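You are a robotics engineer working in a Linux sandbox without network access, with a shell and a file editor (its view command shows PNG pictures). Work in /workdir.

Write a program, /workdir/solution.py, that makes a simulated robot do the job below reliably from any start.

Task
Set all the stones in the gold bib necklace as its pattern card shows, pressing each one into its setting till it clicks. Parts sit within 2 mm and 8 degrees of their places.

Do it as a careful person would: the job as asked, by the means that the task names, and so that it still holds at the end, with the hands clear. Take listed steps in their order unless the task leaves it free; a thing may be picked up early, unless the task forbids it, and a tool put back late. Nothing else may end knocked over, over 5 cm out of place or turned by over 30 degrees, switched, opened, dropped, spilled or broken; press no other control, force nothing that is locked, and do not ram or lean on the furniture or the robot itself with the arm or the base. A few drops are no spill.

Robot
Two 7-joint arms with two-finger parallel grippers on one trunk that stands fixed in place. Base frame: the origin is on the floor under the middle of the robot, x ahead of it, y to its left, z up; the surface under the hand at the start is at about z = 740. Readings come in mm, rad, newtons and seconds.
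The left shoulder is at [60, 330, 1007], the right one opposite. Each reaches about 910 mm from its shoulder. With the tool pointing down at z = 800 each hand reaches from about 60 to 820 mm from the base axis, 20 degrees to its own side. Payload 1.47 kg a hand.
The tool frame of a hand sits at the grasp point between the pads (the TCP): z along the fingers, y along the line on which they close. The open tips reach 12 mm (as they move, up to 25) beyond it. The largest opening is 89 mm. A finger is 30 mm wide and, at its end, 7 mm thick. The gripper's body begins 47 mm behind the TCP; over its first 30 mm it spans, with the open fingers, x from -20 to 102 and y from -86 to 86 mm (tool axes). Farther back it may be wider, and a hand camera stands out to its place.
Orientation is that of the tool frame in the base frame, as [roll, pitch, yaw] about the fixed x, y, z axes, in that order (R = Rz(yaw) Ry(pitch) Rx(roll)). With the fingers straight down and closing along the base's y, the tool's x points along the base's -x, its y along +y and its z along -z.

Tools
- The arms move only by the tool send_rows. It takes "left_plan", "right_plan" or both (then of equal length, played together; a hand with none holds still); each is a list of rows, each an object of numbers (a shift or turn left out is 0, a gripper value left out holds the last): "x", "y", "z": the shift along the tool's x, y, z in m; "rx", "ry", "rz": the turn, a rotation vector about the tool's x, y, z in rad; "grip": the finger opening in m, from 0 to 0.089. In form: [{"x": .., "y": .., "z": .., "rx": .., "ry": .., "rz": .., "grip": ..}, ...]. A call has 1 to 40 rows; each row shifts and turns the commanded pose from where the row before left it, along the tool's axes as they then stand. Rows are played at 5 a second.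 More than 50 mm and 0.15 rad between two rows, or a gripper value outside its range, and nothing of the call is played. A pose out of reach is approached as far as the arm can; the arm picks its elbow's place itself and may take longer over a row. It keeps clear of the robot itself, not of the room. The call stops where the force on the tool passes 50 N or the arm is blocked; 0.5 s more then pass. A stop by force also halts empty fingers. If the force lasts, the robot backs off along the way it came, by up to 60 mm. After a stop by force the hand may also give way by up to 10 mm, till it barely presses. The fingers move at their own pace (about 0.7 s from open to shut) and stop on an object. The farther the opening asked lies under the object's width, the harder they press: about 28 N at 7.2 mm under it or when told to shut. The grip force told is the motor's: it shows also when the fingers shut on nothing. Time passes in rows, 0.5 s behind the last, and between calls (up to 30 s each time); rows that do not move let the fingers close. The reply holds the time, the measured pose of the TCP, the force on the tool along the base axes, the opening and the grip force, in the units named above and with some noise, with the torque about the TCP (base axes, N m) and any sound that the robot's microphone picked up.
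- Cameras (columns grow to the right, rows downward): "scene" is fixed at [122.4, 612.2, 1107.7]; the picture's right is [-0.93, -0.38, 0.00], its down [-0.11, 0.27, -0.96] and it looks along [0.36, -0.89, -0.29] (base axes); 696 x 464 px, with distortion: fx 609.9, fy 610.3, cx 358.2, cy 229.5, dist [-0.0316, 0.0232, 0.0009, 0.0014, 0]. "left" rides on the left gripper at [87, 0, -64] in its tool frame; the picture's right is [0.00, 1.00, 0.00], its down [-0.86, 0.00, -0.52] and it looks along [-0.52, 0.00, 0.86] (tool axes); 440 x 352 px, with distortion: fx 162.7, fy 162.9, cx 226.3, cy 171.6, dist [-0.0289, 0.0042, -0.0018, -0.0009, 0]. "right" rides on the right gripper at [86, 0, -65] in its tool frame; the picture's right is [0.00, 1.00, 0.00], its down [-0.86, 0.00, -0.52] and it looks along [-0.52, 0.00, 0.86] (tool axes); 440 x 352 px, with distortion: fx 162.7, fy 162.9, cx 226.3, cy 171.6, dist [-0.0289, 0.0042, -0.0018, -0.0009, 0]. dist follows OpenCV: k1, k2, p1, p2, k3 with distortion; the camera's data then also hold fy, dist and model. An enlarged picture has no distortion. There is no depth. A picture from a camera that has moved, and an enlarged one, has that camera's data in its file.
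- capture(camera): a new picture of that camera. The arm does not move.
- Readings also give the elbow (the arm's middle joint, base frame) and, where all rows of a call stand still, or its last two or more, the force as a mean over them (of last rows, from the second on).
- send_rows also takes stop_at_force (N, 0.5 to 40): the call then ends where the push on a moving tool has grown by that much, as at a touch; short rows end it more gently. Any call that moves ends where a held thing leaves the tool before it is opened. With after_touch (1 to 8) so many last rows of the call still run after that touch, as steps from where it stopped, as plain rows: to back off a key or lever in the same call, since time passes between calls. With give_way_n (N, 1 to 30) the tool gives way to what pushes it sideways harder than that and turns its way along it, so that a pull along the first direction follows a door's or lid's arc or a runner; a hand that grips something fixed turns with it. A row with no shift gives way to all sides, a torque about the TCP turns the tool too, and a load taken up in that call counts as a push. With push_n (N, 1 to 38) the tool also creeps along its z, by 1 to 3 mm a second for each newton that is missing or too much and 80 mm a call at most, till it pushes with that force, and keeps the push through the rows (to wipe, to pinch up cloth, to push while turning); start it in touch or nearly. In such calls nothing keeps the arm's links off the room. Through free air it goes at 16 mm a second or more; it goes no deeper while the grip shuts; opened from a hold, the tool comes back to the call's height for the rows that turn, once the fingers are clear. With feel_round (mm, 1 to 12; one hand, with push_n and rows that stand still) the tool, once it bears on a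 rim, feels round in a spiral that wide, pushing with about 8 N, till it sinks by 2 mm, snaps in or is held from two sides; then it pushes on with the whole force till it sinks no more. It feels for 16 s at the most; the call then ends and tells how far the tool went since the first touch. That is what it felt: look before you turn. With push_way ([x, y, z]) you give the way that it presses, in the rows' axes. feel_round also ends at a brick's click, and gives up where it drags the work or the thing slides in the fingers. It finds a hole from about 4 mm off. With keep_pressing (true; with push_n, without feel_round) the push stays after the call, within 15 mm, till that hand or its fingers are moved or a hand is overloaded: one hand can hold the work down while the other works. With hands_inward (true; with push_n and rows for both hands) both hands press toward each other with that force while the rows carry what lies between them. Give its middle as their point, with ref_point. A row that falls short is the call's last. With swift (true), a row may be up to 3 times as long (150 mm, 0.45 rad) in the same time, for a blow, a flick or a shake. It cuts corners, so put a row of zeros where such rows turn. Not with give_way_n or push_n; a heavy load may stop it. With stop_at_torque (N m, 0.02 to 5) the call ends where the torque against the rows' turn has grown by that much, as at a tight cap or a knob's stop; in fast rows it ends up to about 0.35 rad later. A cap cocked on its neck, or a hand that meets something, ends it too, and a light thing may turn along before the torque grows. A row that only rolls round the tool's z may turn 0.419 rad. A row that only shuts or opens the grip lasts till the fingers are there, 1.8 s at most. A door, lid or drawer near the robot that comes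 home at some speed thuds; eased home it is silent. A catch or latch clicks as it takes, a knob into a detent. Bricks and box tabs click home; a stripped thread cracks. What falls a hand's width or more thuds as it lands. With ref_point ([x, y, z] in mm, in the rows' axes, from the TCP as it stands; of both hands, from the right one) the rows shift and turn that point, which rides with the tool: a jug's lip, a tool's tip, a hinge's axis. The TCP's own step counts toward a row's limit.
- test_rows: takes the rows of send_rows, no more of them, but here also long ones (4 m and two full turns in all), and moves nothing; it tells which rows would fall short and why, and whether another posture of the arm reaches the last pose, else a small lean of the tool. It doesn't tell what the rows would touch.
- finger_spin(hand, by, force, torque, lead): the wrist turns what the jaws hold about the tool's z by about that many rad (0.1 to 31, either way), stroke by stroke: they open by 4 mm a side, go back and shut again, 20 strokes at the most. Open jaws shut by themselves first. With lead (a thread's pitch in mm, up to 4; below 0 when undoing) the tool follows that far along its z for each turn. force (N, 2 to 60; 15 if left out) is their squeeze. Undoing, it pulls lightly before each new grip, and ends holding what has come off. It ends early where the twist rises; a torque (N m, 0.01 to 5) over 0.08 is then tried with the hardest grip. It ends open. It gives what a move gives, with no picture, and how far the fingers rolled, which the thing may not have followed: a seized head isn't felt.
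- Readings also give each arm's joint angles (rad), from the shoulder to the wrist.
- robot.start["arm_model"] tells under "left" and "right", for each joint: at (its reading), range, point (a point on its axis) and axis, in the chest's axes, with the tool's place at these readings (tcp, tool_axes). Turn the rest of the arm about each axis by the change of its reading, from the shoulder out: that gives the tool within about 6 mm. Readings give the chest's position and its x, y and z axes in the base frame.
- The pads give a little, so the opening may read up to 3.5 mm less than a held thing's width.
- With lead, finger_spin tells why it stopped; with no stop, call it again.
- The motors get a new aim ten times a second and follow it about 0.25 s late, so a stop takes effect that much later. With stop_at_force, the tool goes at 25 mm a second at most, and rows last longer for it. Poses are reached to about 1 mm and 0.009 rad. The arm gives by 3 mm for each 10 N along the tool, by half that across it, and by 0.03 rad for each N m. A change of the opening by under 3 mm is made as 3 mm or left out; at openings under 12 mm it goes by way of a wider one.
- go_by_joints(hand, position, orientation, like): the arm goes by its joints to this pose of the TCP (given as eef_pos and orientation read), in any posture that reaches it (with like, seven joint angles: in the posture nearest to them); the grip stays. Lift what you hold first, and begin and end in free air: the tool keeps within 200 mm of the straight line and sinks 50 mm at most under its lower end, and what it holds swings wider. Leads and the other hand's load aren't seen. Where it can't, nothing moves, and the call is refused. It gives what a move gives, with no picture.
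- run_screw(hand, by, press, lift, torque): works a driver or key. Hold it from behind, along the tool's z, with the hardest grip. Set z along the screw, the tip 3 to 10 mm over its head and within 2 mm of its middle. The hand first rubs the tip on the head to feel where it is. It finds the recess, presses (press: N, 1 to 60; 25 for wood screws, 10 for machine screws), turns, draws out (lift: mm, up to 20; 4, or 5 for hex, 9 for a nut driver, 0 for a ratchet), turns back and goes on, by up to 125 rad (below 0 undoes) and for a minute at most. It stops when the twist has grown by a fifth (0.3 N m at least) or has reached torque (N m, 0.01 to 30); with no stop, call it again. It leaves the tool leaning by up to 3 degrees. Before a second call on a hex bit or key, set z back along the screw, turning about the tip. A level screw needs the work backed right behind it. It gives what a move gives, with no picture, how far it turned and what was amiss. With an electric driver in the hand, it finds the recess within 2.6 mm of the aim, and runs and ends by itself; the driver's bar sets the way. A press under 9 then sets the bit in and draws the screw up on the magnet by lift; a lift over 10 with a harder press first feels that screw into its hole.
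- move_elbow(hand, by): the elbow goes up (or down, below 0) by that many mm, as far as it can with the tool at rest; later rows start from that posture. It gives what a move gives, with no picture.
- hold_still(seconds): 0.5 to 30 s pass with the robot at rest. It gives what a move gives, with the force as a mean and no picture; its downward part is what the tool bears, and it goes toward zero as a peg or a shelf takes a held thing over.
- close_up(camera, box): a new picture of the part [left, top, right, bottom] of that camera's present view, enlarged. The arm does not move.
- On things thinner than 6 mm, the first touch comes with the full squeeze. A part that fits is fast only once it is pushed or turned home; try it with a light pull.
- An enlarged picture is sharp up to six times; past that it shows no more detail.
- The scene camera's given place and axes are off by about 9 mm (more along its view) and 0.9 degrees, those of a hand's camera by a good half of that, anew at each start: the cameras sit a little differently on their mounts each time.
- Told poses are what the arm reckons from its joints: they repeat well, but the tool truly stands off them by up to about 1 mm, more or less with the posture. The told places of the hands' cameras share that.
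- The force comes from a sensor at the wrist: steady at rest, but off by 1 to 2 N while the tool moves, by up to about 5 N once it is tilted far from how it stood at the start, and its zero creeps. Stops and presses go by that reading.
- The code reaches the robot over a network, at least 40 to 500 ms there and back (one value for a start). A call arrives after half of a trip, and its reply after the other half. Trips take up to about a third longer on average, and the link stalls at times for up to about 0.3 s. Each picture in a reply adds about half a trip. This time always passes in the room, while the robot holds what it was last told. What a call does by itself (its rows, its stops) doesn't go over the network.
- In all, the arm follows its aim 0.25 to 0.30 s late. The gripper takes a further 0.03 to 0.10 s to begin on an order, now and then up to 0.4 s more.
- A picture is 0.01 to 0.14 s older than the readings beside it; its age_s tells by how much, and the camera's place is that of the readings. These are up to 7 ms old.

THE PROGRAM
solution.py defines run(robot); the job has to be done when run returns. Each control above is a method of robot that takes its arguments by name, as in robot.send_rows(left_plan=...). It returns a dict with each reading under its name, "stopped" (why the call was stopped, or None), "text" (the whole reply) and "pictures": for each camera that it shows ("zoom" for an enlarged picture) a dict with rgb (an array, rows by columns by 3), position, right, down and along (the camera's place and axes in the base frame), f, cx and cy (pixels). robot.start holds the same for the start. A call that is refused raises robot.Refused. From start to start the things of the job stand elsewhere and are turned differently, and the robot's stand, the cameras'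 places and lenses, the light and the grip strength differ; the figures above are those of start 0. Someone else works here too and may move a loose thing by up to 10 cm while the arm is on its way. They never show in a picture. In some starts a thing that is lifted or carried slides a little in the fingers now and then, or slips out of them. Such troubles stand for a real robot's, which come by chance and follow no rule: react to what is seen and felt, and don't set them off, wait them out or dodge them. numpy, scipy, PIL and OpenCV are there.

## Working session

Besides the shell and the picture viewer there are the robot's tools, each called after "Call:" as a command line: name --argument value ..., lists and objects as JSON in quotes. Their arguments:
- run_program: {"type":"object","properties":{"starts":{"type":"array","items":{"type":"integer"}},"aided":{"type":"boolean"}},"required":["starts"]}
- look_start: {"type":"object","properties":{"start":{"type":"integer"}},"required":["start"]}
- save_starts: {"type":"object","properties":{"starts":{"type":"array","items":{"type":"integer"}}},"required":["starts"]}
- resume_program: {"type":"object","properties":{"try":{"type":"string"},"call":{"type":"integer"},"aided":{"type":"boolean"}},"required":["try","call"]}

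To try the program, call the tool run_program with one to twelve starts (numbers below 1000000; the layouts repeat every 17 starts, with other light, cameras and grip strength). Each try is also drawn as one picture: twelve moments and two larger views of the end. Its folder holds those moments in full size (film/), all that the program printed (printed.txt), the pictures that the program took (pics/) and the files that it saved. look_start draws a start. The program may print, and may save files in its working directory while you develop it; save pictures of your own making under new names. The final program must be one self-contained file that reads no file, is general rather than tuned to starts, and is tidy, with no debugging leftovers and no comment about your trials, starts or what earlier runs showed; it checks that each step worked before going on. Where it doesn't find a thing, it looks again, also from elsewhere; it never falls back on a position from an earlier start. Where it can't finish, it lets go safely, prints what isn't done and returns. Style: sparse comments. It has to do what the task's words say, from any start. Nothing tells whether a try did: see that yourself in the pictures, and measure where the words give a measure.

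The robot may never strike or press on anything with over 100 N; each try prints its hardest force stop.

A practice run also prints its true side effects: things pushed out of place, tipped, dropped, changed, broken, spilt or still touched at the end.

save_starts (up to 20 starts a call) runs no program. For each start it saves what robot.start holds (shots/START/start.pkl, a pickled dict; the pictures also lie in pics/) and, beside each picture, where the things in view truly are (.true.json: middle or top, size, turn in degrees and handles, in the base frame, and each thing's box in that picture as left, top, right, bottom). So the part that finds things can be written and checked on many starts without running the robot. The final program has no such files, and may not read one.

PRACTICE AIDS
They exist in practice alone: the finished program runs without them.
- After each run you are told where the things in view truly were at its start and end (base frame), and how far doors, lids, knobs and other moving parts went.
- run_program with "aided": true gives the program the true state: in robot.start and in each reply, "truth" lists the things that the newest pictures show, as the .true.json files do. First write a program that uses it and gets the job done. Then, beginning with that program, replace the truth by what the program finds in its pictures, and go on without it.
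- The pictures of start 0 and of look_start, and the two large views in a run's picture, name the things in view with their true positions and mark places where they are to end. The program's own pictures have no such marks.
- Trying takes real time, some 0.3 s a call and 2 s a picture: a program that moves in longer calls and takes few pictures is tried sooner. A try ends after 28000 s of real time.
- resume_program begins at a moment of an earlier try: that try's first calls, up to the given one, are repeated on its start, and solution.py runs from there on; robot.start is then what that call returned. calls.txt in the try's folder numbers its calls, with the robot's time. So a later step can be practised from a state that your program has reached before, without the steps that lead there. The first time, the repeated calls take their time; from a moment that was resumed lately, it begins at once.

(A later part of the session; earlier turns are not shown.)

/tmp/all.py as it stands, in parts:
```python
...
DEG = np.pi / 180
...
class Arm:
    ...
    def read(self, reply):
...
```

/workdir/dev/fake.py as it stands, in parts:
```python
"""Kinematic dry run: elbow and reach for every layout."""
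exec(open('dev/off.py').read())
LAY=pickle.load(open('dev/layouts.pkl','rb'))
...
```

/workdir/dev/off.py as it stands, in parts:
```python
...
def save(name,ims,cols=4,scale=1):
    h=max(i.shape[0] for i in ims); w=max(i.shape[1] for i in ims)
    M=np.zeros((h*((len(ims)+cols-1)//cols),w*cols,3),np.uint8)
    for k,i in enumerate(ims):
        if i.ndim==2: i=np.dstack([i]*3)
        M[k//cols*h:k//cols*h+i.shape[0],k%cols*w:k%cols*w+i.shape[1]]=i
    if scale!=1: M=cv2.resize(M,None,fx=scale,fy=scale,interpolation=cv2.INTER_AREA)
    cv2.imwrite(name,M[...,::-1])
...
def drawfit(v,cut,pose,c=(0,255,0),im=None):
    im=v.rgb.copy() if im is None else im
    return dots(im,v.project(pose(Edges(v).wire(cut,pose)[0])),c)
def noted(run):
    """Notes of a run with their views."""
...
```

View /workdir/runs/013_start130/film.png

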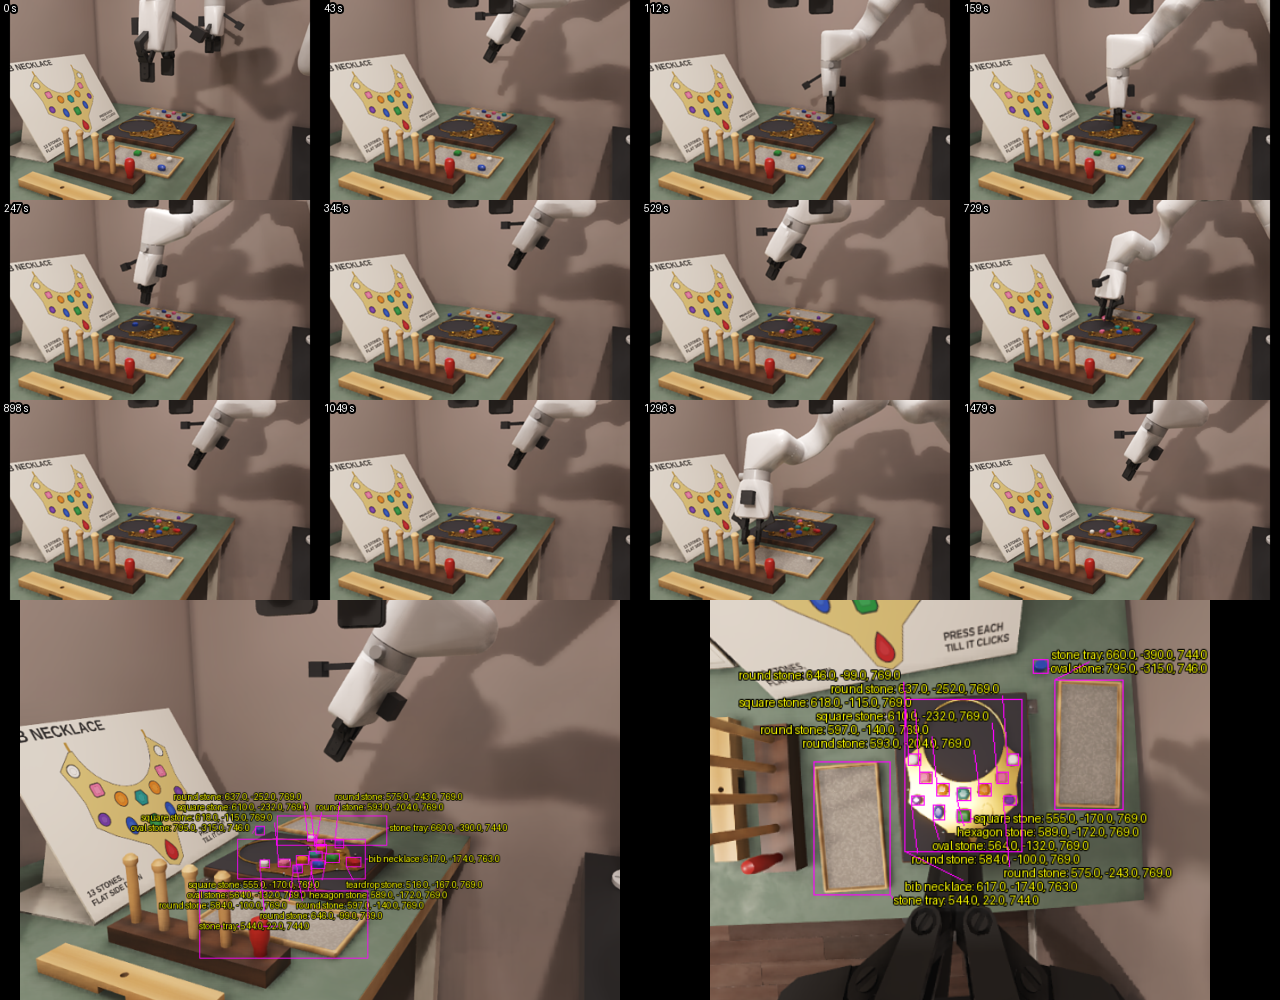

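```bash
cd /workdir; f(){ echo == $1; grep -v "  load\|swivel" runs/013_start$1/notes.txt | cut -c1-150 | awk -F'[[ ]' -v a=$2 -v b=$3 '$2>=a && $2<=b'; }; f 120 46 85; f 122 46 80; f 122 700 745; cat > dev/show.py <<'E'
exec(open('dev/off.py').read())
ims=[]
for arg in sys.argv[1:]:
    run,calls=arg.split(':'); L,V=noted(glob.glob(f'runs/{run[:3]}_start{run[3:]}')[0]); calls=[int(c) for c in calls.split(',')]
    for v in V:
        if v.call in calls and v.a[0]!='setting':
            im=drawfit(v,v.cut,v.fit,(255,0,0)); s=v.a[2] if v.a[0]=='close' else v.a[1]
            cv2.putText(im,f'{run[3:]}:{v.call} {s:.2f} t{v.fit.tilt/DEG:.0f}',(5,24),0,.8,(255,255,0),2); ims.append(im)
save('/tmp/a.png',ims,4,0.85)
E
```

```text
== 120
[46 98s] LAID 0 hexagon -122 -104 True [ 599.2 -280.5  796.1]
[54 106s] close hexagon 0.379 [ 620.03 -301.33  744.  ] [ 0.01 -0.35  0.  ] 0.000
[58 106s] survey 8 {0: ([620.0, -301.0, 744.0], 0.38)}
[60 115s] close hexagon 0.215 [ 617.7  -302.17  744.  ] [-2.33 -0.85 -0.  ] 0.000
[60 115s] inspect 0 0.215 0.062
[66 120s] close hexagon 0.383 [ 619.96 -301.24  744.  ] [-0.03 -0.42  0.  ] 0.000
[70 120s] survey 8 {0: ([620.0, -301.0, 744.0], 0.38)}
[72 129s] close hexagon 0.472 [ 622.3  -302.34  744.51] [ 2.34 -1.1   0.51] 136.679
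[72 129s] inspect 0 0.472 0.036
[74 134s] close hexagon 0.157 [ 617.49 -302.49  744.  ] [-4.81 -0.15 -0.  ] 0.000
[74 134s] inspect 0 0.157 0.308
[80 140s] close hexagon 0.383 [ 619.92 -301.32  744.  ] [ 0.1  -0.29  0.  ] 0.000
[84 140s] survey 8 {0: ([620.0, -301.0, 744.0], 0.38)}
== 122
[46 96s] LAID 0 hexagon -122 -104 True [ 498.1 -381.6  795.2]
[54 105s] close hexagon 0.306 [ 497.65 -395.79  744.  ] [ 0.06 -0.28  0.  ] 0.000
[55 105s] close hexagon 0.302 [ 497.65 -395.8   744.  ] [-0.13 -0.41  0.  ] 0.000
[57 105s] close hexagon 0.352 [ 498.06 -395.65  739.61] [ 0.43 -0.21 -4.39] 27.341
[57 105s] survey 5 {0: ([498.0, -396.0, 740.0], 0.35)}
[59 113s] close hexagon 0.432 [ 500.56 -397.91  744.31] [ 2.5  -2.25  0.31] 134.644
[59 113s] inspect 0 0.432 0.170
[61 118s] close hexagon 0.143 [ 516.   -387.46  744.  ] [15.44 10.45 -0.  ] 0.000
[61 118s] inspect 0 0.143 0.706
[67 124s] close hexagon 0.351 [ 497.32 -395.69  739.75] [-0.27  0.06 -4.25] 27.298
[68 124s] close hexagon 0.458 [ 498.23 -394.46  744.54] [0.38 1.36 0.54] 137.218
[68 124s] survey 4 {0: ([498.0, -394.0, 745.0], 0.46)}
[70 133s] close hexagon 0.152 [ 496.93 -395.74  744.  ] [-1.31 -1.29 -0.  ] 0.000
[70 133s] inspect 0 0.152 0.236
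[76 139s] close hexagon 0.340 [ 497.   -395.26  740.03] [-0.86  0.37 -3.97] 26.385
[77 139s] close hexagon 0.460 [ 498.3  -394.35  744.52] [0.36 1.23 0.52] 136.659
[77 139s] survey 4 {0: ([498.0, -394.0, 745.0], 0.46)}
[79 148s] close hexagon 0.164 [ 497.24 -395.75  744.  ] [-1.07 -1.4  -0.  ] 0.000
[79 148s] inspect 0 0.164 0.242
== 122
[703 1084s] close big round 0.571 [ 595.8  -396.41  743.81] [-1.05  1.66 -0.19] 177.722
[707 1084s] survey 8 {8: ([596.0, -396.0, 744.0], 0.57)}
[710 1095s] close big round 0.323 [ 597.22 -398.42  744.  ] [ 1.42 -2.01 -0.  ] 0.000
[710 1095s] inspect 8 0.323 0.175
[712 1099s] close big round 0.431 [ 596.92 -398.28  744.  ] [-0.3   0.14 -0.  ] 0.000
[712 1099s] inspect 8 0.431 0.198
[714 1103s] floor 12.800
[715 1104s] picked [16.13  0.  ] [ 0.08 -0.12 14.2 ] 8.165 [-0.05 -0.16 42.2 ] True 0.000
[723 1109s] close big round 0.588 [ 596.02 -396.26  743.86] [-0.99  1.6  -0.14] 178.375
[727 1109s] survey 8 {8: ([596.0, -396.0, 744.0], 0.59)}
[729 1120s] close big round 0.144 [ 597.16 -396.52  744.  ] [ 1.14 -0.26 -0.  ] 0.000
[729 1120s] inspect 8 0.144 0.725
[735 1126s] close big round 0.319 [ 596.48 -397.98  744.  ] [-0.43  0.23  0.  ] 0.000
[736 1126s] close big round 0.141 [437.    31.17 744.  ] [ 0.28 -0.    0.  ] 0.000
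[737 1126s] close big round 0.138 [ 440.7  -491.21  744.  ] [4.31 7.3  0.  ] 0.000
[739 1126s] close big round 0.550 [ 593.78 -348.82  763.76] [-0.16  0.27 -1.04] 165.424
[742 1126s] survey 8 {8: ([594.0, -349.0, 764.0], 0.55)}
[744 1139s] close big round 0.123 [ 605.95 -354.69  764.8 ] [12.17 -5.87 -0.  ] 0.000
[744 1139s] inspect 8 0.123 0.079
```

```bash
cd /workdir; ls; ls dev dev/src; wc -l dev/src/*; cat dev/build.sh; cat dev/src/a_base.py dev/src/b_model.py
```

```text
dev
pics
runs
shots
solution.py
start0
dev:
ba0.py
ba1.py
build.sh
calls.py
e1.py
e2.py
e3.py
e4.py
e5.py
e6.py
ed.py
fake.py
k1.py
lay.py
layouts.pkl
logwrap.py
mkset.py
mont.py
off.py
patch.py
placings.pkl
setfit.py
show.py
src
src_v11
src_v12
stats.py
story.py
t1.py
t10.py
t2.py
t3.py
t4.py
t5.py
t6.py
t7.py
t8.py
t9.py
tumble.pkl
v0.py
x1.py
x2.py
xlib.py

dev/src:
a_base.py
b_model.py
c_arm.py
d_view.py
e_bib.py
f_card.py
g_stones.py
h_plan.py
i_job.py
   50 dev/src/a_base.py
  135 dev/src/b_model.py
  193 dev/src/c_arm.py
  110 dev/src/d_view.py
   98 dev/src/e_bib.py
   52 dev/src/f_card.py
  127 dev/src/g_stones.py
  121 dev/src/h_plan.py
  426 dev/src/i_job.py
 1312 total
#!/bin/bash
cd /workdir; cat dev/src/*.py $1 dev/logwrap.py > solution.py; python3 -c "import ast;ast.parse(open('solution.py').read())"; python3 -m pyflakes solution.py 2>/dev/null
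"""Sets the stones of the bib necklace as its pattern card shows. Units: mm, rad, N."""
from dataclasses import dataclass

import cv2
import numpy as np
from scipy import ndimage, optimize
from scipy.spatial.transform import Rotation

UP = np.array([0., 0., 1.])
TABLE = 740.
DEG = np.pi / 180


class Trouble(Exception):
    pass


def unit(v):
    return v / np.linalg.norm(v, axis=-1, keepdims=True)


def wrap(angle, period=2 * np.pi):
    return (angle + period / 2) % period - period / 2


def rotation(vector):
    return cv2.Rodrigues(np.asarray(vector, float))[0]


def spin(angle):
    return rotation(angle * UP)


def level(angle):
    return np.array([np.cos(angle), np.sin(angle), 0.])


def bearing(vector):
    return np.arctan2(vector[1], vector[0])


def at_height(points, z):
    points = np.asarray(points, float)[..., :2]
    return np.concatenate([points, np.full(points.shape[:-1] + (1,), z)], -1)


def attitude(heading, lean=0.):
    """Tool axes with the camera's side facing `heading` and raised by `lean`; the jaws close level."""
    return Rotation.from_euler('ZXY', [heading, np.pi, lean]).as_matrix()


# ---------------------------------------------------------------- the parts
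# The bib's frame: origin in the middle of the neck opening, x away from the pendant, z on the plate.

STONE_HEIGHT = 11.45
STONE_MIDDLE = 5.1 * UP
CROWN = ((0., 1.), (7.5, 1.), (10.1, 0.8), (STONE_HEIGHT, 0.52))
BEZEL = ((0., 1.92), (3.6, 1.92), (3.6, 1.05), (2.57, 0.35), (0.1, 0.35))
PLATE = 3.0
PLATE_LEVEL = TABLE + 23
RESTING = 1.8


def mirrored(half):
    half = np.array(half, float)
    return np.vstack([half, half[half[:, 1] > 0][::-1] * [1, -1]])


def ellipse(a, b, corners=16, phase=0.):
    angles = phase + np.arange(corners) * 2 * np.pi / corners
    return np.c_[a * np.cos(angles), b * np.sin(angles)]


def square(half, flat=0.7):
    return half * mirrored([(1, flat), (flat, 1), (-flat, 1), (-1, flat)])


def side_normals(outline):
    return unit(np.roll(outline, -1, 0) - outline)[:, ::-1] * [1, -1]


def grown(outline, by):
    normals = side_normals(outline)
    before = np.roll(normals, 1, 0)
    return outline + by * (normals + before) / (1 + (normals * before).sum(1, keepdims=True))


class Solid:
    """Points on the edges of a surface through a series of rings, each with the two faces that meet there."""

    def __init__(self, rings, closed):
        rings = np.array(rings)
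        self.corners = rings.reshape(-1, 3)
        ahead = np.roll(rings, -1, 1)
        facets = unit(np.cross(ahead[:-1] - rings[:-1], rings[1:] - rings[:-1]))
        lid = np.tile(UP, (1, rings.shape[1], 1))
        faces = np.concatenate([-lid, facets, lid] if closed else [facets[:1], facets, facets[-1:]])
        edges = [np.stack([rings, ahead, faces[:-1], faces[1:]], 2)]
        if closed:
            edges.append(np.stack([rings[:-1], rings[1:], facets, np.roll(facets, 1, 1)], 2))
        edges = np.concatenate(edges).reshape(-1, 4, 3)
        lengths = np.linalg.norm(edges[:, 1] - edges[:, 0], axis=1)
        counts = np.maximum(1, (lengths / 0.9).astype(int))
        shares = np.concatenate([(np.arange(n) + 1) / (n + 1) for n in counts])
        edges = edges.repeat(counts, 0)
        self.points = edges[:, 0] + shares[:, None] * (edges[:, 1] - edges[:, 0])
        self.tangents = unit(edges[:, 1] - edges[:, 0])
        self.faces = edges[:, 2:]


class Cut(Solid):
    """A stone's shape: its outline, how often it repeats in a turn, and the lines the jaws can hold it on."""

    def __init__(self, name, outline, repeats, holds, poor_holds=()):
        super().__init__([at_height(outline * scale, z) for z, scale in CROWN], closed=True)
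        self.name, self.outline, self.period = name, outline, 2 * np.pi / repeats
        self.holds, self.sure = np.r_[holds, poor_holds] * DEG, len(holds)
        self.setting = Solid([at_height(grown(outline, by), z) for z, by in BEZEL], closed=False)

    def upright(self, foot):
        return [Pose(foot, spin(yaw)) for yaw in np.arange(0, self.period - 0.01, 7.5 * DEG)]

    def tumbled(self, foot):
        """Sets of like poses of a stone that lies upside down, on its side or on the slope of its crown."""
        sides = {round(bearing(normal) % self.period, 2) for normal, a, b in
                 zip(side_normals(self.outline), self.outline, np.roll(self.outline, -1, 0))
                 if abs((a + b) @ unit(b - a)) < np.linalg.norm(b - a) + 1}
        sets = [[pose.rot @ rotation([0, np.pi, 0]) for pose in self.upright(foot)]]
        sets += [[spin(yaw) @ rotation([0, tilt, 0]) @ spin(-side) for side in sides for yaw in yaws]
                 for tilt in (90 * DEG, 120 * DEG) for yaws in np.arange(0, 360, 10).reshape(4, -1) * DEG]
        return [[Pose(foot - self.foot(Pose(np.zeros(3), turn)), turn) for turn in turns] for turns in sets]

    def foot(self, pose):
        """The point under the stone's middle, as low as its lowest corner."""
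        return at_height(pose(STONE_MIDDLE), pose(self.corners)[:, 2].min())


ANY_WAY = np.arange(0.5, 8) * 22.5
SMALL_ROUND = Cut('small round', ellipse(8, 8), 16, ANY_WAY)
BIG_ROUND = Cut('big round', ellipse(9.5, 9.5), 16, ANY_WAY)
OVAL = Cut('oval', ellipse(11, 8), 2, [90], [0])
HEXAGON = Cut('hexagon', ellipse(11, 11, 6, np.pi / 6), 6, (0, 60, 120))
SMALL_SQUARE = Cut('small square', square(8), 4, (0, 90), (45, 135))
BIG_SQUARE = Cut('big square', square(10), 4, (0, 90), (45, 135))
TEARDROP = Cut('teardrop', mirrored([(14.1, 0), (8.6, 4.45), (2.35, 8.05), (-2.9, 10), (-7.1, 9.55), (-10.7, 7.45),
                                     (-13.15, 4.05), (-14.05, 0)]), 1, [90], [0])

# Cut, distance from the neck's middle and bearing. Those that the jaws can hold in fewest ways come first.
LAYOUT = ((HEXAGON, 82, 0), (BIG_SQUARE, 116, 0), (OVAL, 116, 19), (OVAL, 116, -19), (TEARDROP, 155, 0),
          (SMALL_SQUARE, 82, 46), (SMALL_SQUARE, 82, -46), (BIG_ROUND, 82, 23), (BIG_ROUND, 82, -23),
          (SMALL_ROUND, 116, 38), (SMALL_ROUND, 116, -38), (SMALL_ROUND, 82, 69), (SMALL_ROUND, 82, -69))
SEATS = [np.array([-r * np.cos(a * DEG), r * np.sin(a * DEG), 0.]) for _, r, a in LAYOUT]
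BIB_EDGE = mirrored([(-9.24, 71.17), (-26.91, 92.67), (-48.41, 86.97), (-68.00, 83.41), (-96.37, 86.52),
                     (-112.98, 67.53), (-125.45, 47.39), (-139.03, 26.67), (-170.09, 14.46), (-176.3, 0)])
NECK_EDGE = np.array([63.75 * level(a * DEG)[:2] - [0.65, 0] for a in range(260, 99, -5)])
BIB_OUTLINE = np.vstack([BIB_EDGE, NECK_EDGE])
BIB_MIDDLE = np.array([-85., 0., 0.])


@dataclass
class Pose:
    pos: np.ndarray
    rot: np.ndarray

    def __call__(self, points):
        return np.asarray(points) @ self.rot.T + self.pos

    def __matmul__(self, other):
        return Pose(self(other.pos), self.rot @ other.rot)

    def inverse(self):
        return Pose(-self.pos @ self.rot, self.rot.T)

    @property
    def yaw(self):
        return bearing(self.rot[:, 0])

    @property
    def tilt(self):
        return np.arccos(np.clip(self.rot[2, 2], -1, 1))


def standing(x, y, z, yaw):
    return Pose(np.array([x, y, z], float), spin(yaw))
```

```bash
cd /workdir; cat dev/src/c_arm.py dev/src/d_view.py
```

```text
# ---------------------------------------------------------------- the arm
# An aim is [x, y, z, heading, lean] of the right hand.

TIP = 25.
CAMERA_AT = np.array([86.2, 0., -65.])
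SHOULDER = np.array([60., -330., 1007.])
HEADING_LIMIT = 112 * DEG


def tool_at(aim):
    return Pose(np.array(aim[:3]), attitude(*aim[3:]))


def raised(aim, by):
    return aim + [0, 0, by, 0, 0]


def turn_between(first, second):
    return Rotation.from_matrix(first.T @ second).as_rotvec()


def route(aims, step=30., eased=True):
    """The aims of the rows that lead along straight legs from the first aim to the last."""
    rows = []
    for start, goal in zip(aims, aims[1:]):
        span = goal - start
        rolls_only = not span[:3].any() and not start[4] and not goal[4]
        count = max(np.linalg.norm(span[:3]) / step, np.hypot(*span[3:]) / (0.24 if rolls_only else 0.095))
        shares = np.linspace(0, 1, int(np.ceil(count)) + 1)[1:]
        rows += [start + span * (share ** 2 * (3 - 2 * share) if eased else share) for share in shares]
    return rows


class Linkage:
    """The arm's joints, to foresee where a move takes the elbow."""

    def __init__(self, start):
        model, chest = start['arm_model']['right'], np.array(start['chest position'])
        self.zero, self.limits = np.array(model['at']), np.array(model['range']).T
        self.points, self.axes = model['point'] + chest, unit(np.array(model['axis']))
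        self.tool = Pose(model['tcp'] + chest, Rotation.from_matrix(np.transpose(model['tool_axes'])).as_matrix())
        self.limits[:, [0, 2]] = [[-1.35], [1.35]]
        self.elbow_limit = SHOULDER[1] - 5

    def place(self, joints):
        frame, points, axes = Pose(np.zeros(3), np.eye(3)), [], []
        for point, axis, angle in zip(self.points, self.axes, joints - self.zero):
            points.append(frame(point))
            axes.append(frame.rot @ axis)
            turn = rotation(axis * angle)
            frame = frame @ Pose(point - turn @ point, turn)
        tool = frame @ self.tool
        return tool, np.hstack([np.cross(axes, tool.pos - points), axes]).T, points[3]

    def reach(self, joints, goal):
        for _ in range(2):
            tool, jacobian, _ = self.place(joints)
            change = np.linalg.pinv(jacobian) @ np.r_[goal.pos - tool.pos, tool.rot @ turn_between(tool.rot, goal.rot)]
            joints = joints + change / max(1., np.abs(change).max() / 0.4)
        return joints

    def ease(self, joints):
        """How far the elbow and the joints are from their limits, in mm or the like."""
        _, side, height = self.place(joints)[2]
        travel = np.minimum(joints - self.limits[0], self.limits[1] - joints).min()
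        return min(side - self.elbow_limit, -130 - side, height - 1030, 100 * travel - 5)

    def outlook(self, joints, rows):
        """How many of the rows can be played at ease, and the least ease on the way."""
        least = self.ease(joints)
        floor = min(0, least - 3)
        for count in range(0, len(rows), 2):
            joints = self.reach(joints, tool_at(rows[min(count + 1, len(rows) - 1)]))
            least = min(least, self.ease(joints))
            if least < floor:
                return count, least
        return len(rows), least

    def swings(self, joints):
        """Runs of postures that swing the elbow round with the tool at rest."""
        tool, jacobian, _ = self.place(joints)
        for sign in (1, -1):
            way, postures = sign * np.linalg.svd(jacobian)[2][-1], [joints]
            for _ in range(12):
                idle = np.linalg.svd(self.place(postures[-1])[1])[2][-1]
                way = idle * np.sign(idle @ way)
                postures.append(self.reach(postures[-1] + 0.2 * way, tool))
                if self.ease(postures[-1]) < min(self.ease(joints), 0) - 8:
                    break
                yield postures[:0:-3][::-1]

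    def prepare(self, joints, rows):
        """The swing to make first, and how many of the rows to play before looking ahead again."""
        count, least = self.outlook(joints, rows)
        if count == len(rows) and least > -10:
            return [], count
        best, swing = max(((self.outlook(run[-1], rows), run) for run in self.swings(joints)),
                          key=lambda option: option[0], default=((0, 0), []))
        if best > (count, least) and (best[0] == len(rows) or count == 0):
            return swing, max(best[0], 4)
        return [], max(count, 4)


class Arm:
    def __init__(self, robot):
        self.robot = robot
        self.linkage = Linkage(robot.start)
        self.clicked = self.pressing = False
        self.read(robot.start)
        self.adopt_reading()

    def read(self, reply):
        self.pos = np.array(reply['right_eef_pos'], float)
        self.rot = Rotation.from_euler('xyz', reply['right_orientation']).as_matrix()
        self.force = np.array(reply.get('right_mean force', reply['right_contact_force']), float)
        self.width = reply['right_gripper_width']
        self.holding = self.width > 9 and reply['right_gripper_force'] > 8
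        self.joints = np.array(reply['right_joint angles'])
        self.clicked |= any(sound in str(reply.get('heard')) for sound in ('snap', 'click'))

    def adopt_reading(self):
        heading = np.arctan2(self.rot[0, 1], -self.rot[1, 1])
        heading = wrap(heading + self.joints[6]) - self.joints[6]
        self.aim = np.r_[self.pos, heading, np.arctan2(self.rot[2, 0], -self.rot[2, 2])]
        self.aim_rot = self.rot

    def play(self, aims, grip=None, feel=None):
        """Sends one row for each aim. Returns False if the arm was stopped or fell short.

        Rows are steps from a commanded pose that isn't told, so its estimate is drawn toward the readings.
        """
        rows, start = [], self.aim
        while np.linalg.norm(askew := turn_between(self.aim_rot, attitude(*start[3:]))) > 0.05:
            rows.append(dict(zip(('rx', 'ry', 'rz'), (0.04 * unit(askew)).tolist())))
            self.aim_rot = self.aim_rot @ rotation(0.04 * unit(askew))
        if abs(aims[0][3] - start[3]) > 0.14:  # so fast a roll needs a row to itself
            aims = [np.r_[aims[0][:3], start[3:]]] + aims
        for aim in aims:
            rot = attitude(*aim[3:])
            change = np.r_[self.aim_rot.T @ (aim - self.aim)[:3] / 1000, turn_between(self.aim_rot, rot)]
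            rows.append(dict(zip(('x', 'y', 'z', 'rx', 'ry', 'rz'), change.round(7).tolist())))
            if grip is not None:
                rows[-1]['grip'] = float(np.clip(grip, 0, 88)) / 1000
            self.aim, self.aim_rot = aim, rot
        options = {'stop_at_force': feel} if feel else {}
        for first in range(0, len(rows), 40):
            reply = self.robot.send_rows(right_plan=rows[first:first + 40], **options)
            self.read(reply)
            if reply['stopped']:
                break
        span, miss = self.aim - start, self.pos - self.aim[:3]
        astray = np.linalg.norm(miss) > 5 or np.linalg.norm(turn_between(self.rot, self.aim_rot)) > 0.05
        if reply['stopped'] and "row's line" in reply['stopped'] and np.abs(span[3:]).max() < 0.02:
            way = unit(span[:3])
            self.aim = np.r_[start[:3] + way * (way @ (self.pos - start[:3])), self.aim[3:]]
            return False
        if reply['stopped'] or (astray and not self.pressing):
            self.adopt_reading()
            return False
        if np.linalg.norm(span[:3]) > 3.5 and not self.pressing:
            self.aim = self.aim + np.r_[miss / 2, 0, 0]
        return True

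    def move(self, goal, grip=None, step=30., feel=None, rest=0):
        return self.play(route([self.aim, goal], step, not feel) + [goal] * rest or [goal], grip, feel)

    def go(self, *aims, grip=None):
        """Goes through free air along the aims, with the elbow kept in."""
        rows = route([self.aim, *aims]) + [aims[-1]]
        while rows:
            swing, count = self.linkage.prepare(self.joints, rows)
            for posture in swing:
                try:
                    self.read(self.robot.go_by_joints(
                        hand='right', position=self.aim[:3].tolist(), like=posture.tolist(),
                        orientation=Rotation.from_matrix(self.aim_rot).as_euler('xyz').tolist()))
                except self.robot.Refused:
                    break
            if not self.play(rows[:count], grip):
                return False
            rows = rows[count:]
        return True

    def shift(self, by, **options):
        return self.move(self.aim + np.r_[by, 0, 0], **options)

    def grip(self, width):
        return self.move(self.aim, width, rest=1)

    def touch(self, goal):
        """Sinks slowly toward an aim till it meets something."""
        self.move(goal, step=1., feel=3.)

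# ---------------------------------------------------------------- the hand camera

class View:
    """A picture with its camera. `mount` is the camera's shift and turn against its told place."""

    def __init__(self, picture, told, mount):
        self.rgb, self.told = picture.get('rgb'), told
        self.focus = np.array([picture['f'], picture.get('fy', picture['f'])])
        self.centre = np.array([picture['cx'], picture['cy']])
        self.dist = picture.get('dist')
        self.remount(mount)

    def remount(self, mount):
        self.pose = self.told @ Pose(mount[:3], rotation(mount[3:]))

    def project(self, points):
        seen = (points - self.pose.pos) @ self.pose.rot
        flat = seen[..., :2] / np.maximum(seen[..., 2:], 1.)
        if self.dist is not None:
            k1, k2, p1, p2, _ = self.dist
            x, y = flat[..., 0], flat[..., 1]
            r = np.minimum(x * x + y * y, 9.)
            gain = 1 + r * (k1 + r * k2)
            flat = np.stack([x * gain + 2 * p1 * x * y + p2 * (r + 2 * x * x),
                             y * gain + 2 * p2 * x * y + p1 * (r + 2 * y * y)], -1)
        return self.centre + self.focus * flat

    def ground(self, pixels, z):
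        """Where the rays of an enlarged picture meet the height z."""
        rays = at_height((pixels - self.centre) / self.focus, 1.) @ self.pose.rot.T
        return self.pose.pos + rays * (z - self.pose.pos[2]) / np.minimum(rays[..., 2:], -1e-3)

    def shows(self, pixels):
        return ((pixels > 2) & (pixels < np.array(self.rgb.shape[1::-1]) - 3)).all(-1)

    def mask(self, *bodies):
        """The pixels that these convex bodies cover."""
        mask = np.zeros(self.rgb.shape[:2], np.uint8)
        for corners in bodies:
            pixels = np.clip(self.project(corners), -9999, 9999).round().astype(np.int32)
            cv2.fillConvexPoly(mask, cv2.convexHull(pixels), 1)
        return mask


def sample(image, pixels):
    """Bilinear values at a line or grid of pixels."""
    grid = np.atleast_2d(pixels).astype(np.float32).reshape(len(pixels), -1, 2)
    values = cv2.remap(image, grid, None, cv2.INTER_LINEAR)
    return values.reshape(pixels.shape[:-1] + image.shape[2:])


def box(x, y, z):
    return np.array([(a, b, c) for a in x for b in y for c in z], float)


def told_pose(picture):
    axes = np.array([picture['right'], picture['down'], picture['along']], float).T
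    return Pose(np.array(picture['position'], float), Rotation.from_matrix(axes).as_matrix())


class Eye:
    def __init__(self, robot, arm):
        self.robot, self.arm = robot, arm
        self.lens = robot.start['pictures']['right']
        self.on_tool = Pose(CAMERA_AT, arm.rot.T @ told_pose(self.lens).rot)
        self.mount = np.zeros(6)
        self.offset = np.zeros(3)

    def look(self, points=None):
        """A picture, enlarged to frame the points if there are any."""
        tool = Pose(self.arm.pos, self.arm.rot)
        if points is None:
            picture = self.robot.capture(camera='right')['pictures']['right']
        else:
            pixels = View(self.lens, tool @ self.on_tool, self.mount).project(points)
            size = np.array(self.lens['rgb'].shape[1::-1])
            low, high = np.clip([pixels.min(0), pixels.max(0)], 0, size)
            half = size / 2 * np.clip(((high - low) / size).max(), 0.17, 0.9)
            middle = np.clip((low + high) / 2, half, size - half)
            frame = np.r_[middle - half, middle + half].round().astype(int).tolist()
            picture = self.robot.close_up(camera='right', box=frame)['pictures']['zoom']
        told = told_pose(picture)
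        told.pos -= self.offset
        view = View(picture, told, self.mount)
        view.tool, view.reading = told @ self.on_tool.inverse(), tool.pos
        view.free = 1 - view.mask(*(view.tool(part) for part in finger_shapes(self.arm.width)))
        return view

    def register(self, views):
        """Makes the camera's told places agree with the readings of the tool."""
        axes = np.vstack([np.c_[view.tool.rot, np.eye(3)] for view in views])
        gaps = np.concatenate([view.tool.pos - view.reading for view in views])
        own, common = np.linalg.lstsq(axes, gaps, rcond=0.02)[0].reshape(2, 3)
        self.on_tool.pos = self.on_tool.pos + own
        self.offset = self.offset + common
        for view in views:
            view.told.pos -= common


def finger_shapes(opening):
    """Bodies that hold the fingers and their links, in the tool's frame, with a little to spare."""
    inner, shapes = opening / 2 - 1, []
    for side in (1, -1):
        shapes.append(box((-16, 16), side * np.array([inner, inner + 9]), (-25, TIP + 1)))
        shapes.append(box((-16, 16), side * np.array([inner, inner + 17]), (-25, 13)))
        shapes.append(np.vstack([box((-16, 16), side * np.array([inner, inner + 20]), [-12]),
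                                 box((-8, 8), side * np.array([0, 56 + opening / 3]), [-45])]))
    return shapes + [box((-25, 25), (-55, 55), (-60, -45))]
```

```bash
cd /workdir; cat dev/src/e_bib.py dev/src/f_card.py
```

```text
# ---------------------------------------------------------------- finding the bib

def edge_samples(corners, keep_off):
    points, normals = [], []
    for a, b in zip(corners[:-1], corners[1:]):
        way = unit(b - a)
        steps = np.arange(keep_off, np.linalg.norm(b - a) - keep_off, 1.)
        points.append(a + steps[:, None] * way)
        normals.append(np.tile([way[1], -way[0]], (len(steps), 1)))
    return at_height(np.vstack(points), 0.), at_height(np.vstack(normals), 0.)


EDGE_POINTS, EDGE_NORMALS = (np.vstack(part) for part in zip(edge_samples(BIB_EDGE[1:-1], 2.),
                                                             edge_samples(NECK_EDGE[1:-1], 0.3)))
EDGE_GLOW = 0.28  # pixels by which a bright edge seems to stand out


def spot_bib(view, cell=3.):
    """Matches the bright bib on its dark board anywhere in a picture. Gives the match and the pose."""
    corner = view.pose.pos[:2] - 150 * cell
    grid = at_height(corner + cell * np.moveaxis(np.mgrid[:300, :300], 0, -1), PLATE_LEVEL)
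    pixels = view.project(grid)
    plan = np.sqrt(sample(view.rgb, pixels)[..., 0].astype(np.float32))
    plan[sample(view.free, pixels) == 0] = plan.mean()
    plan += np.indices(plan.shape).sum(0) % 2 * 0.5
    best = (-1., None)
    for yaw in np.arange(-180, 180, 4) * DEG:
        outline = (at_height(BIB_OUTLINE, 0.) - BIB_MIDDLE) @ spin(yaw).T / cell + 45
        shape = np.zeros((91, 91), np.uint8)
        cv2.fillPoly(shape, [(16 * outline[:, 1::-1]).round().astype(np.int32)], 1, shift=4)
        near = cv2.dilate(shape, cv2.getStructuringElement(cv2.MORPH_ELLIPSE, (13, 13)))
        match = cv2.matchTemplate(plan, shape.astype(np.float32), cv2.TM_CCOEFF_NORMED, mask=near.astype(np.float32))
        row, column = np.unravel_index(match.argmax(), match.shape)
        if match.max() > best[0]:
            best = (match.max(), Pose(grid[row + 45, column + 45] - spin(yaw) @ BIB_MIDDLE, spin(yaw)))
    return best


def find_bib_edge(view, bib, reach):
    """Pixels of the bib's edge where it faces away from the camera, with the index of their model points."""
    points, normals = bib(EDGE_POINTS), EDGE_NORMALS @ bib.rot.T
    pixels = view.project(points)
    along = unit(view.project(points + np.cross(UP, normals)) - pixels)
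    outward = view.project(points + normals) - pixels
    outward -= along * (outward * along).sum(1, keepdims=True)
    limit = np.clip(reach * np.linalg.norm(outward, axis=1), 2., 25.)
    steps = np.arange(-29, 29.1, 0.25)
    lines = pixels[:, None] + steps[:, None] * unit(outward)[:, None]
    red = sample(cv2.GaussianBlur(view.rgb[..., 0].astype(np.float32), (0, 0), 0.5), lines)
    inside, outside = red[:, :-24], red[:, 24:]
    drop = (red[:, 8:-16] - red[:, 16:-8]) / (inside + outside + 40)
    drop[np.abs(steps[12:-12]) > limit[:, None]] = 0
    rows, peak = np.arange(len(points)), drop.argmax(1)
    inside, outside = inside[rows, peak], outside[rows, peak]
    window = red[rows[:, None], peak[:, None] + np.arange(25)]
    share = np.clip((window - outside[:, None]) / np.maximum(inside - outside, 1)[:, None], 0, 1)
    found = pixels + (steps[peak] + 0.25 * (share.sum(1) - 0.5))[:, None] * unit(outward)
    good = (((points - view.pose.pos) * normals).sum(1) > 0) & (inside > 1.35 * outside + 12)
    good &= view.shows(lines[rows, peak]) & view.shows(lines[rows, peak + 24])
    good &= sample(cv2.erode(view.free, np.ones((7, 7), np.uint8)), found) > 0
    return rows[good], found[good]


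def edge_misses(view, bib, index, pixels):
    points = bib(EDGE_POINTS[index])
    seen = view.project(points)
    along = unit(view.project(points + 0.1 * np.cross(UP, EDGE_NORMALS[index] @ bib.rot.T)) - seen)
    return ((pixels - seen) * along[:, ::-1] * [-1, 1]).sum(1) - EDGE_GLOW


def fit_bib(views, bib, mount, reaches, calibrate=False):
    """Fits the bib's place, and with `calibrate` the camera's mount, to the bib's edge in the views.

    Gives both, and the number of edge points that agree in the poorest view.
    """
    def apply(values):
        for view in views:
            view.remount(mount + values[3:9] * [1, 1, 1, 0.01, 0.01, 0.01])
        return [standing(*(bib.pos + np.r_[values[:2], 0] + sway), bib.yaw + values[2] / 100)
                for sway in values[9:].reshape(-1, 3)]

    def misses(values):
        return [edge_misses(view, pose, *edge) for view, pose, edge in zip(views, apply(values), edges)]

    def cost(values):
        miss = np.concatenate(misses(values)) / (reach / 2)
        priors = np.r_[0.1, 0.1, 0.1, np.repeat([0.1, 0.5] if calibrate else [1e3, 1e3], 3),
                       np.full(3 * len(views), 3. if reach < 2 else 100.)]
        return np.r_[np.sign(miss) * np.sqrt(np.log1p(miss ** 2)) * reach / 2, priors * values]

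    values = np.zeros(9 + 3 * len(views))
    for reach in reaches:
        edges = [find_bib_edge(view, pose, reach) for view, pose in zip(views, apply(values))]
        values = optimize.least_squares(cost, values, max_nfev=15).x
    agreeing = min((np.abs(miss) < 0.7).sum() for miss in misses(values))
    fitted = standing(*(bib.pos + np.r_[values[:2], 0]), bib.yaw + values[2] / 100)
    return fitted, mount + values[3:9] * [1, 1, 1, 0.01, 0.01, 0.01], agreeing

# ---------------------------------------------------------------- reading the card

def tint(rgb, white):
    """A colour without its brightness and without the cast of the light."""
    rgb = (np.asarray(rgb, float) + 4) / white
    return rgb / rgb.max(-1, keepdims=True)


def whitening(mask):
    """The affine map that takes a round unit blob to the mask's mean and spread."""
    points = np.argwhere(mask)[:, ::-1]
    values, axes = np.linalg.eigh(np.cov(points.T))
    return np.vstack([np.c_[axes * np.sqrt(values) @ axes.T, points.mean(0)], [0, 0, 1]])


def read_card(rgb):
    """Finds the drawn bib in an upright picture. Gives the paper's colour and the tint at each seat, or None."""
    def drawn(points):
        return np.array([120., 20.]) - np.asarray(points, float)[:, 1::-1]

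    shape = np.zeros((220, 240), np.float32)
    cv2.fillPoly(shape, [drawn(BIB_OUTLINE).round().astype(np.int32)], 1)
    pierced = shape.copy()
    for (cut, *_), seat in zip(LAYOUT, SEATS):
        cv2.fillPoly(pierced, [drawn(cut.outline + seat[:2]).round().astype(np.int32)], 0)
    red, green, blue = np.moveaxis(cv2.GaussianBlur(rgb, (0, 0), 0.8).astype(float) + 1, 2, 0)
    best, best_warp = 0.85, None
    for limit in (0.5, 0.58, 0.66, 0.74):
        yellow = (blue < limit * green) & (green > 0.78 * red) & (green < 1.08 * red)
        labels, _ = ndimage.label(ndimage.binary_fill_holes(ndimage.binary_closing(yellow, iterations=4)))
        for label in np.flatnonzero(np.bincount(labels.ravel())[1:] > 1500) + 1:
            blob = labels == label
            warp = (whitening(blob) @ np.linalg.inv(whitening(shape))).astype(np.float32)
            try:
                for model, seen, blur in ((shape, blob, 31), (pierced, yellow, 31), (pierced, yellow, 9)):
                    match, warp = cv2.findTransformECC(model, seen.astype(np.float32), warp, cv2.MOTION_HOMOGRAPHY,
                                                       (3, 40, 1e-5), None, blur)
            except cv2.error:
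                continue
            ends = cv2.perspectiveTransform(drawn(BIB_EDGE)[None], warp)[0]
            if match > best and (ends > -3).all() and (ends < np.array(rgb.shape[1::-1]) + 3).all():
                best, best_warp = match, warp
    if best_warp is None:
        return None
    flat = cv2.warpPerspective(rgb, best_warp, shape.shape[::-1], flags=cv2.INTER_LINEAR | cv2.WARP_INVERSE_MAP)
    spots = drawn(np.vstack([[-35, 0, 0], SEATS])).round().astype(int)
    paper, *colours = (np.median(flat[y - 3:y + 4, x - 3:x + 4], (0, 1)) for x, y in spots)
    if paper.min() < 90:
        return None
    return paper / paper.max(), tint(colours, paper)
```

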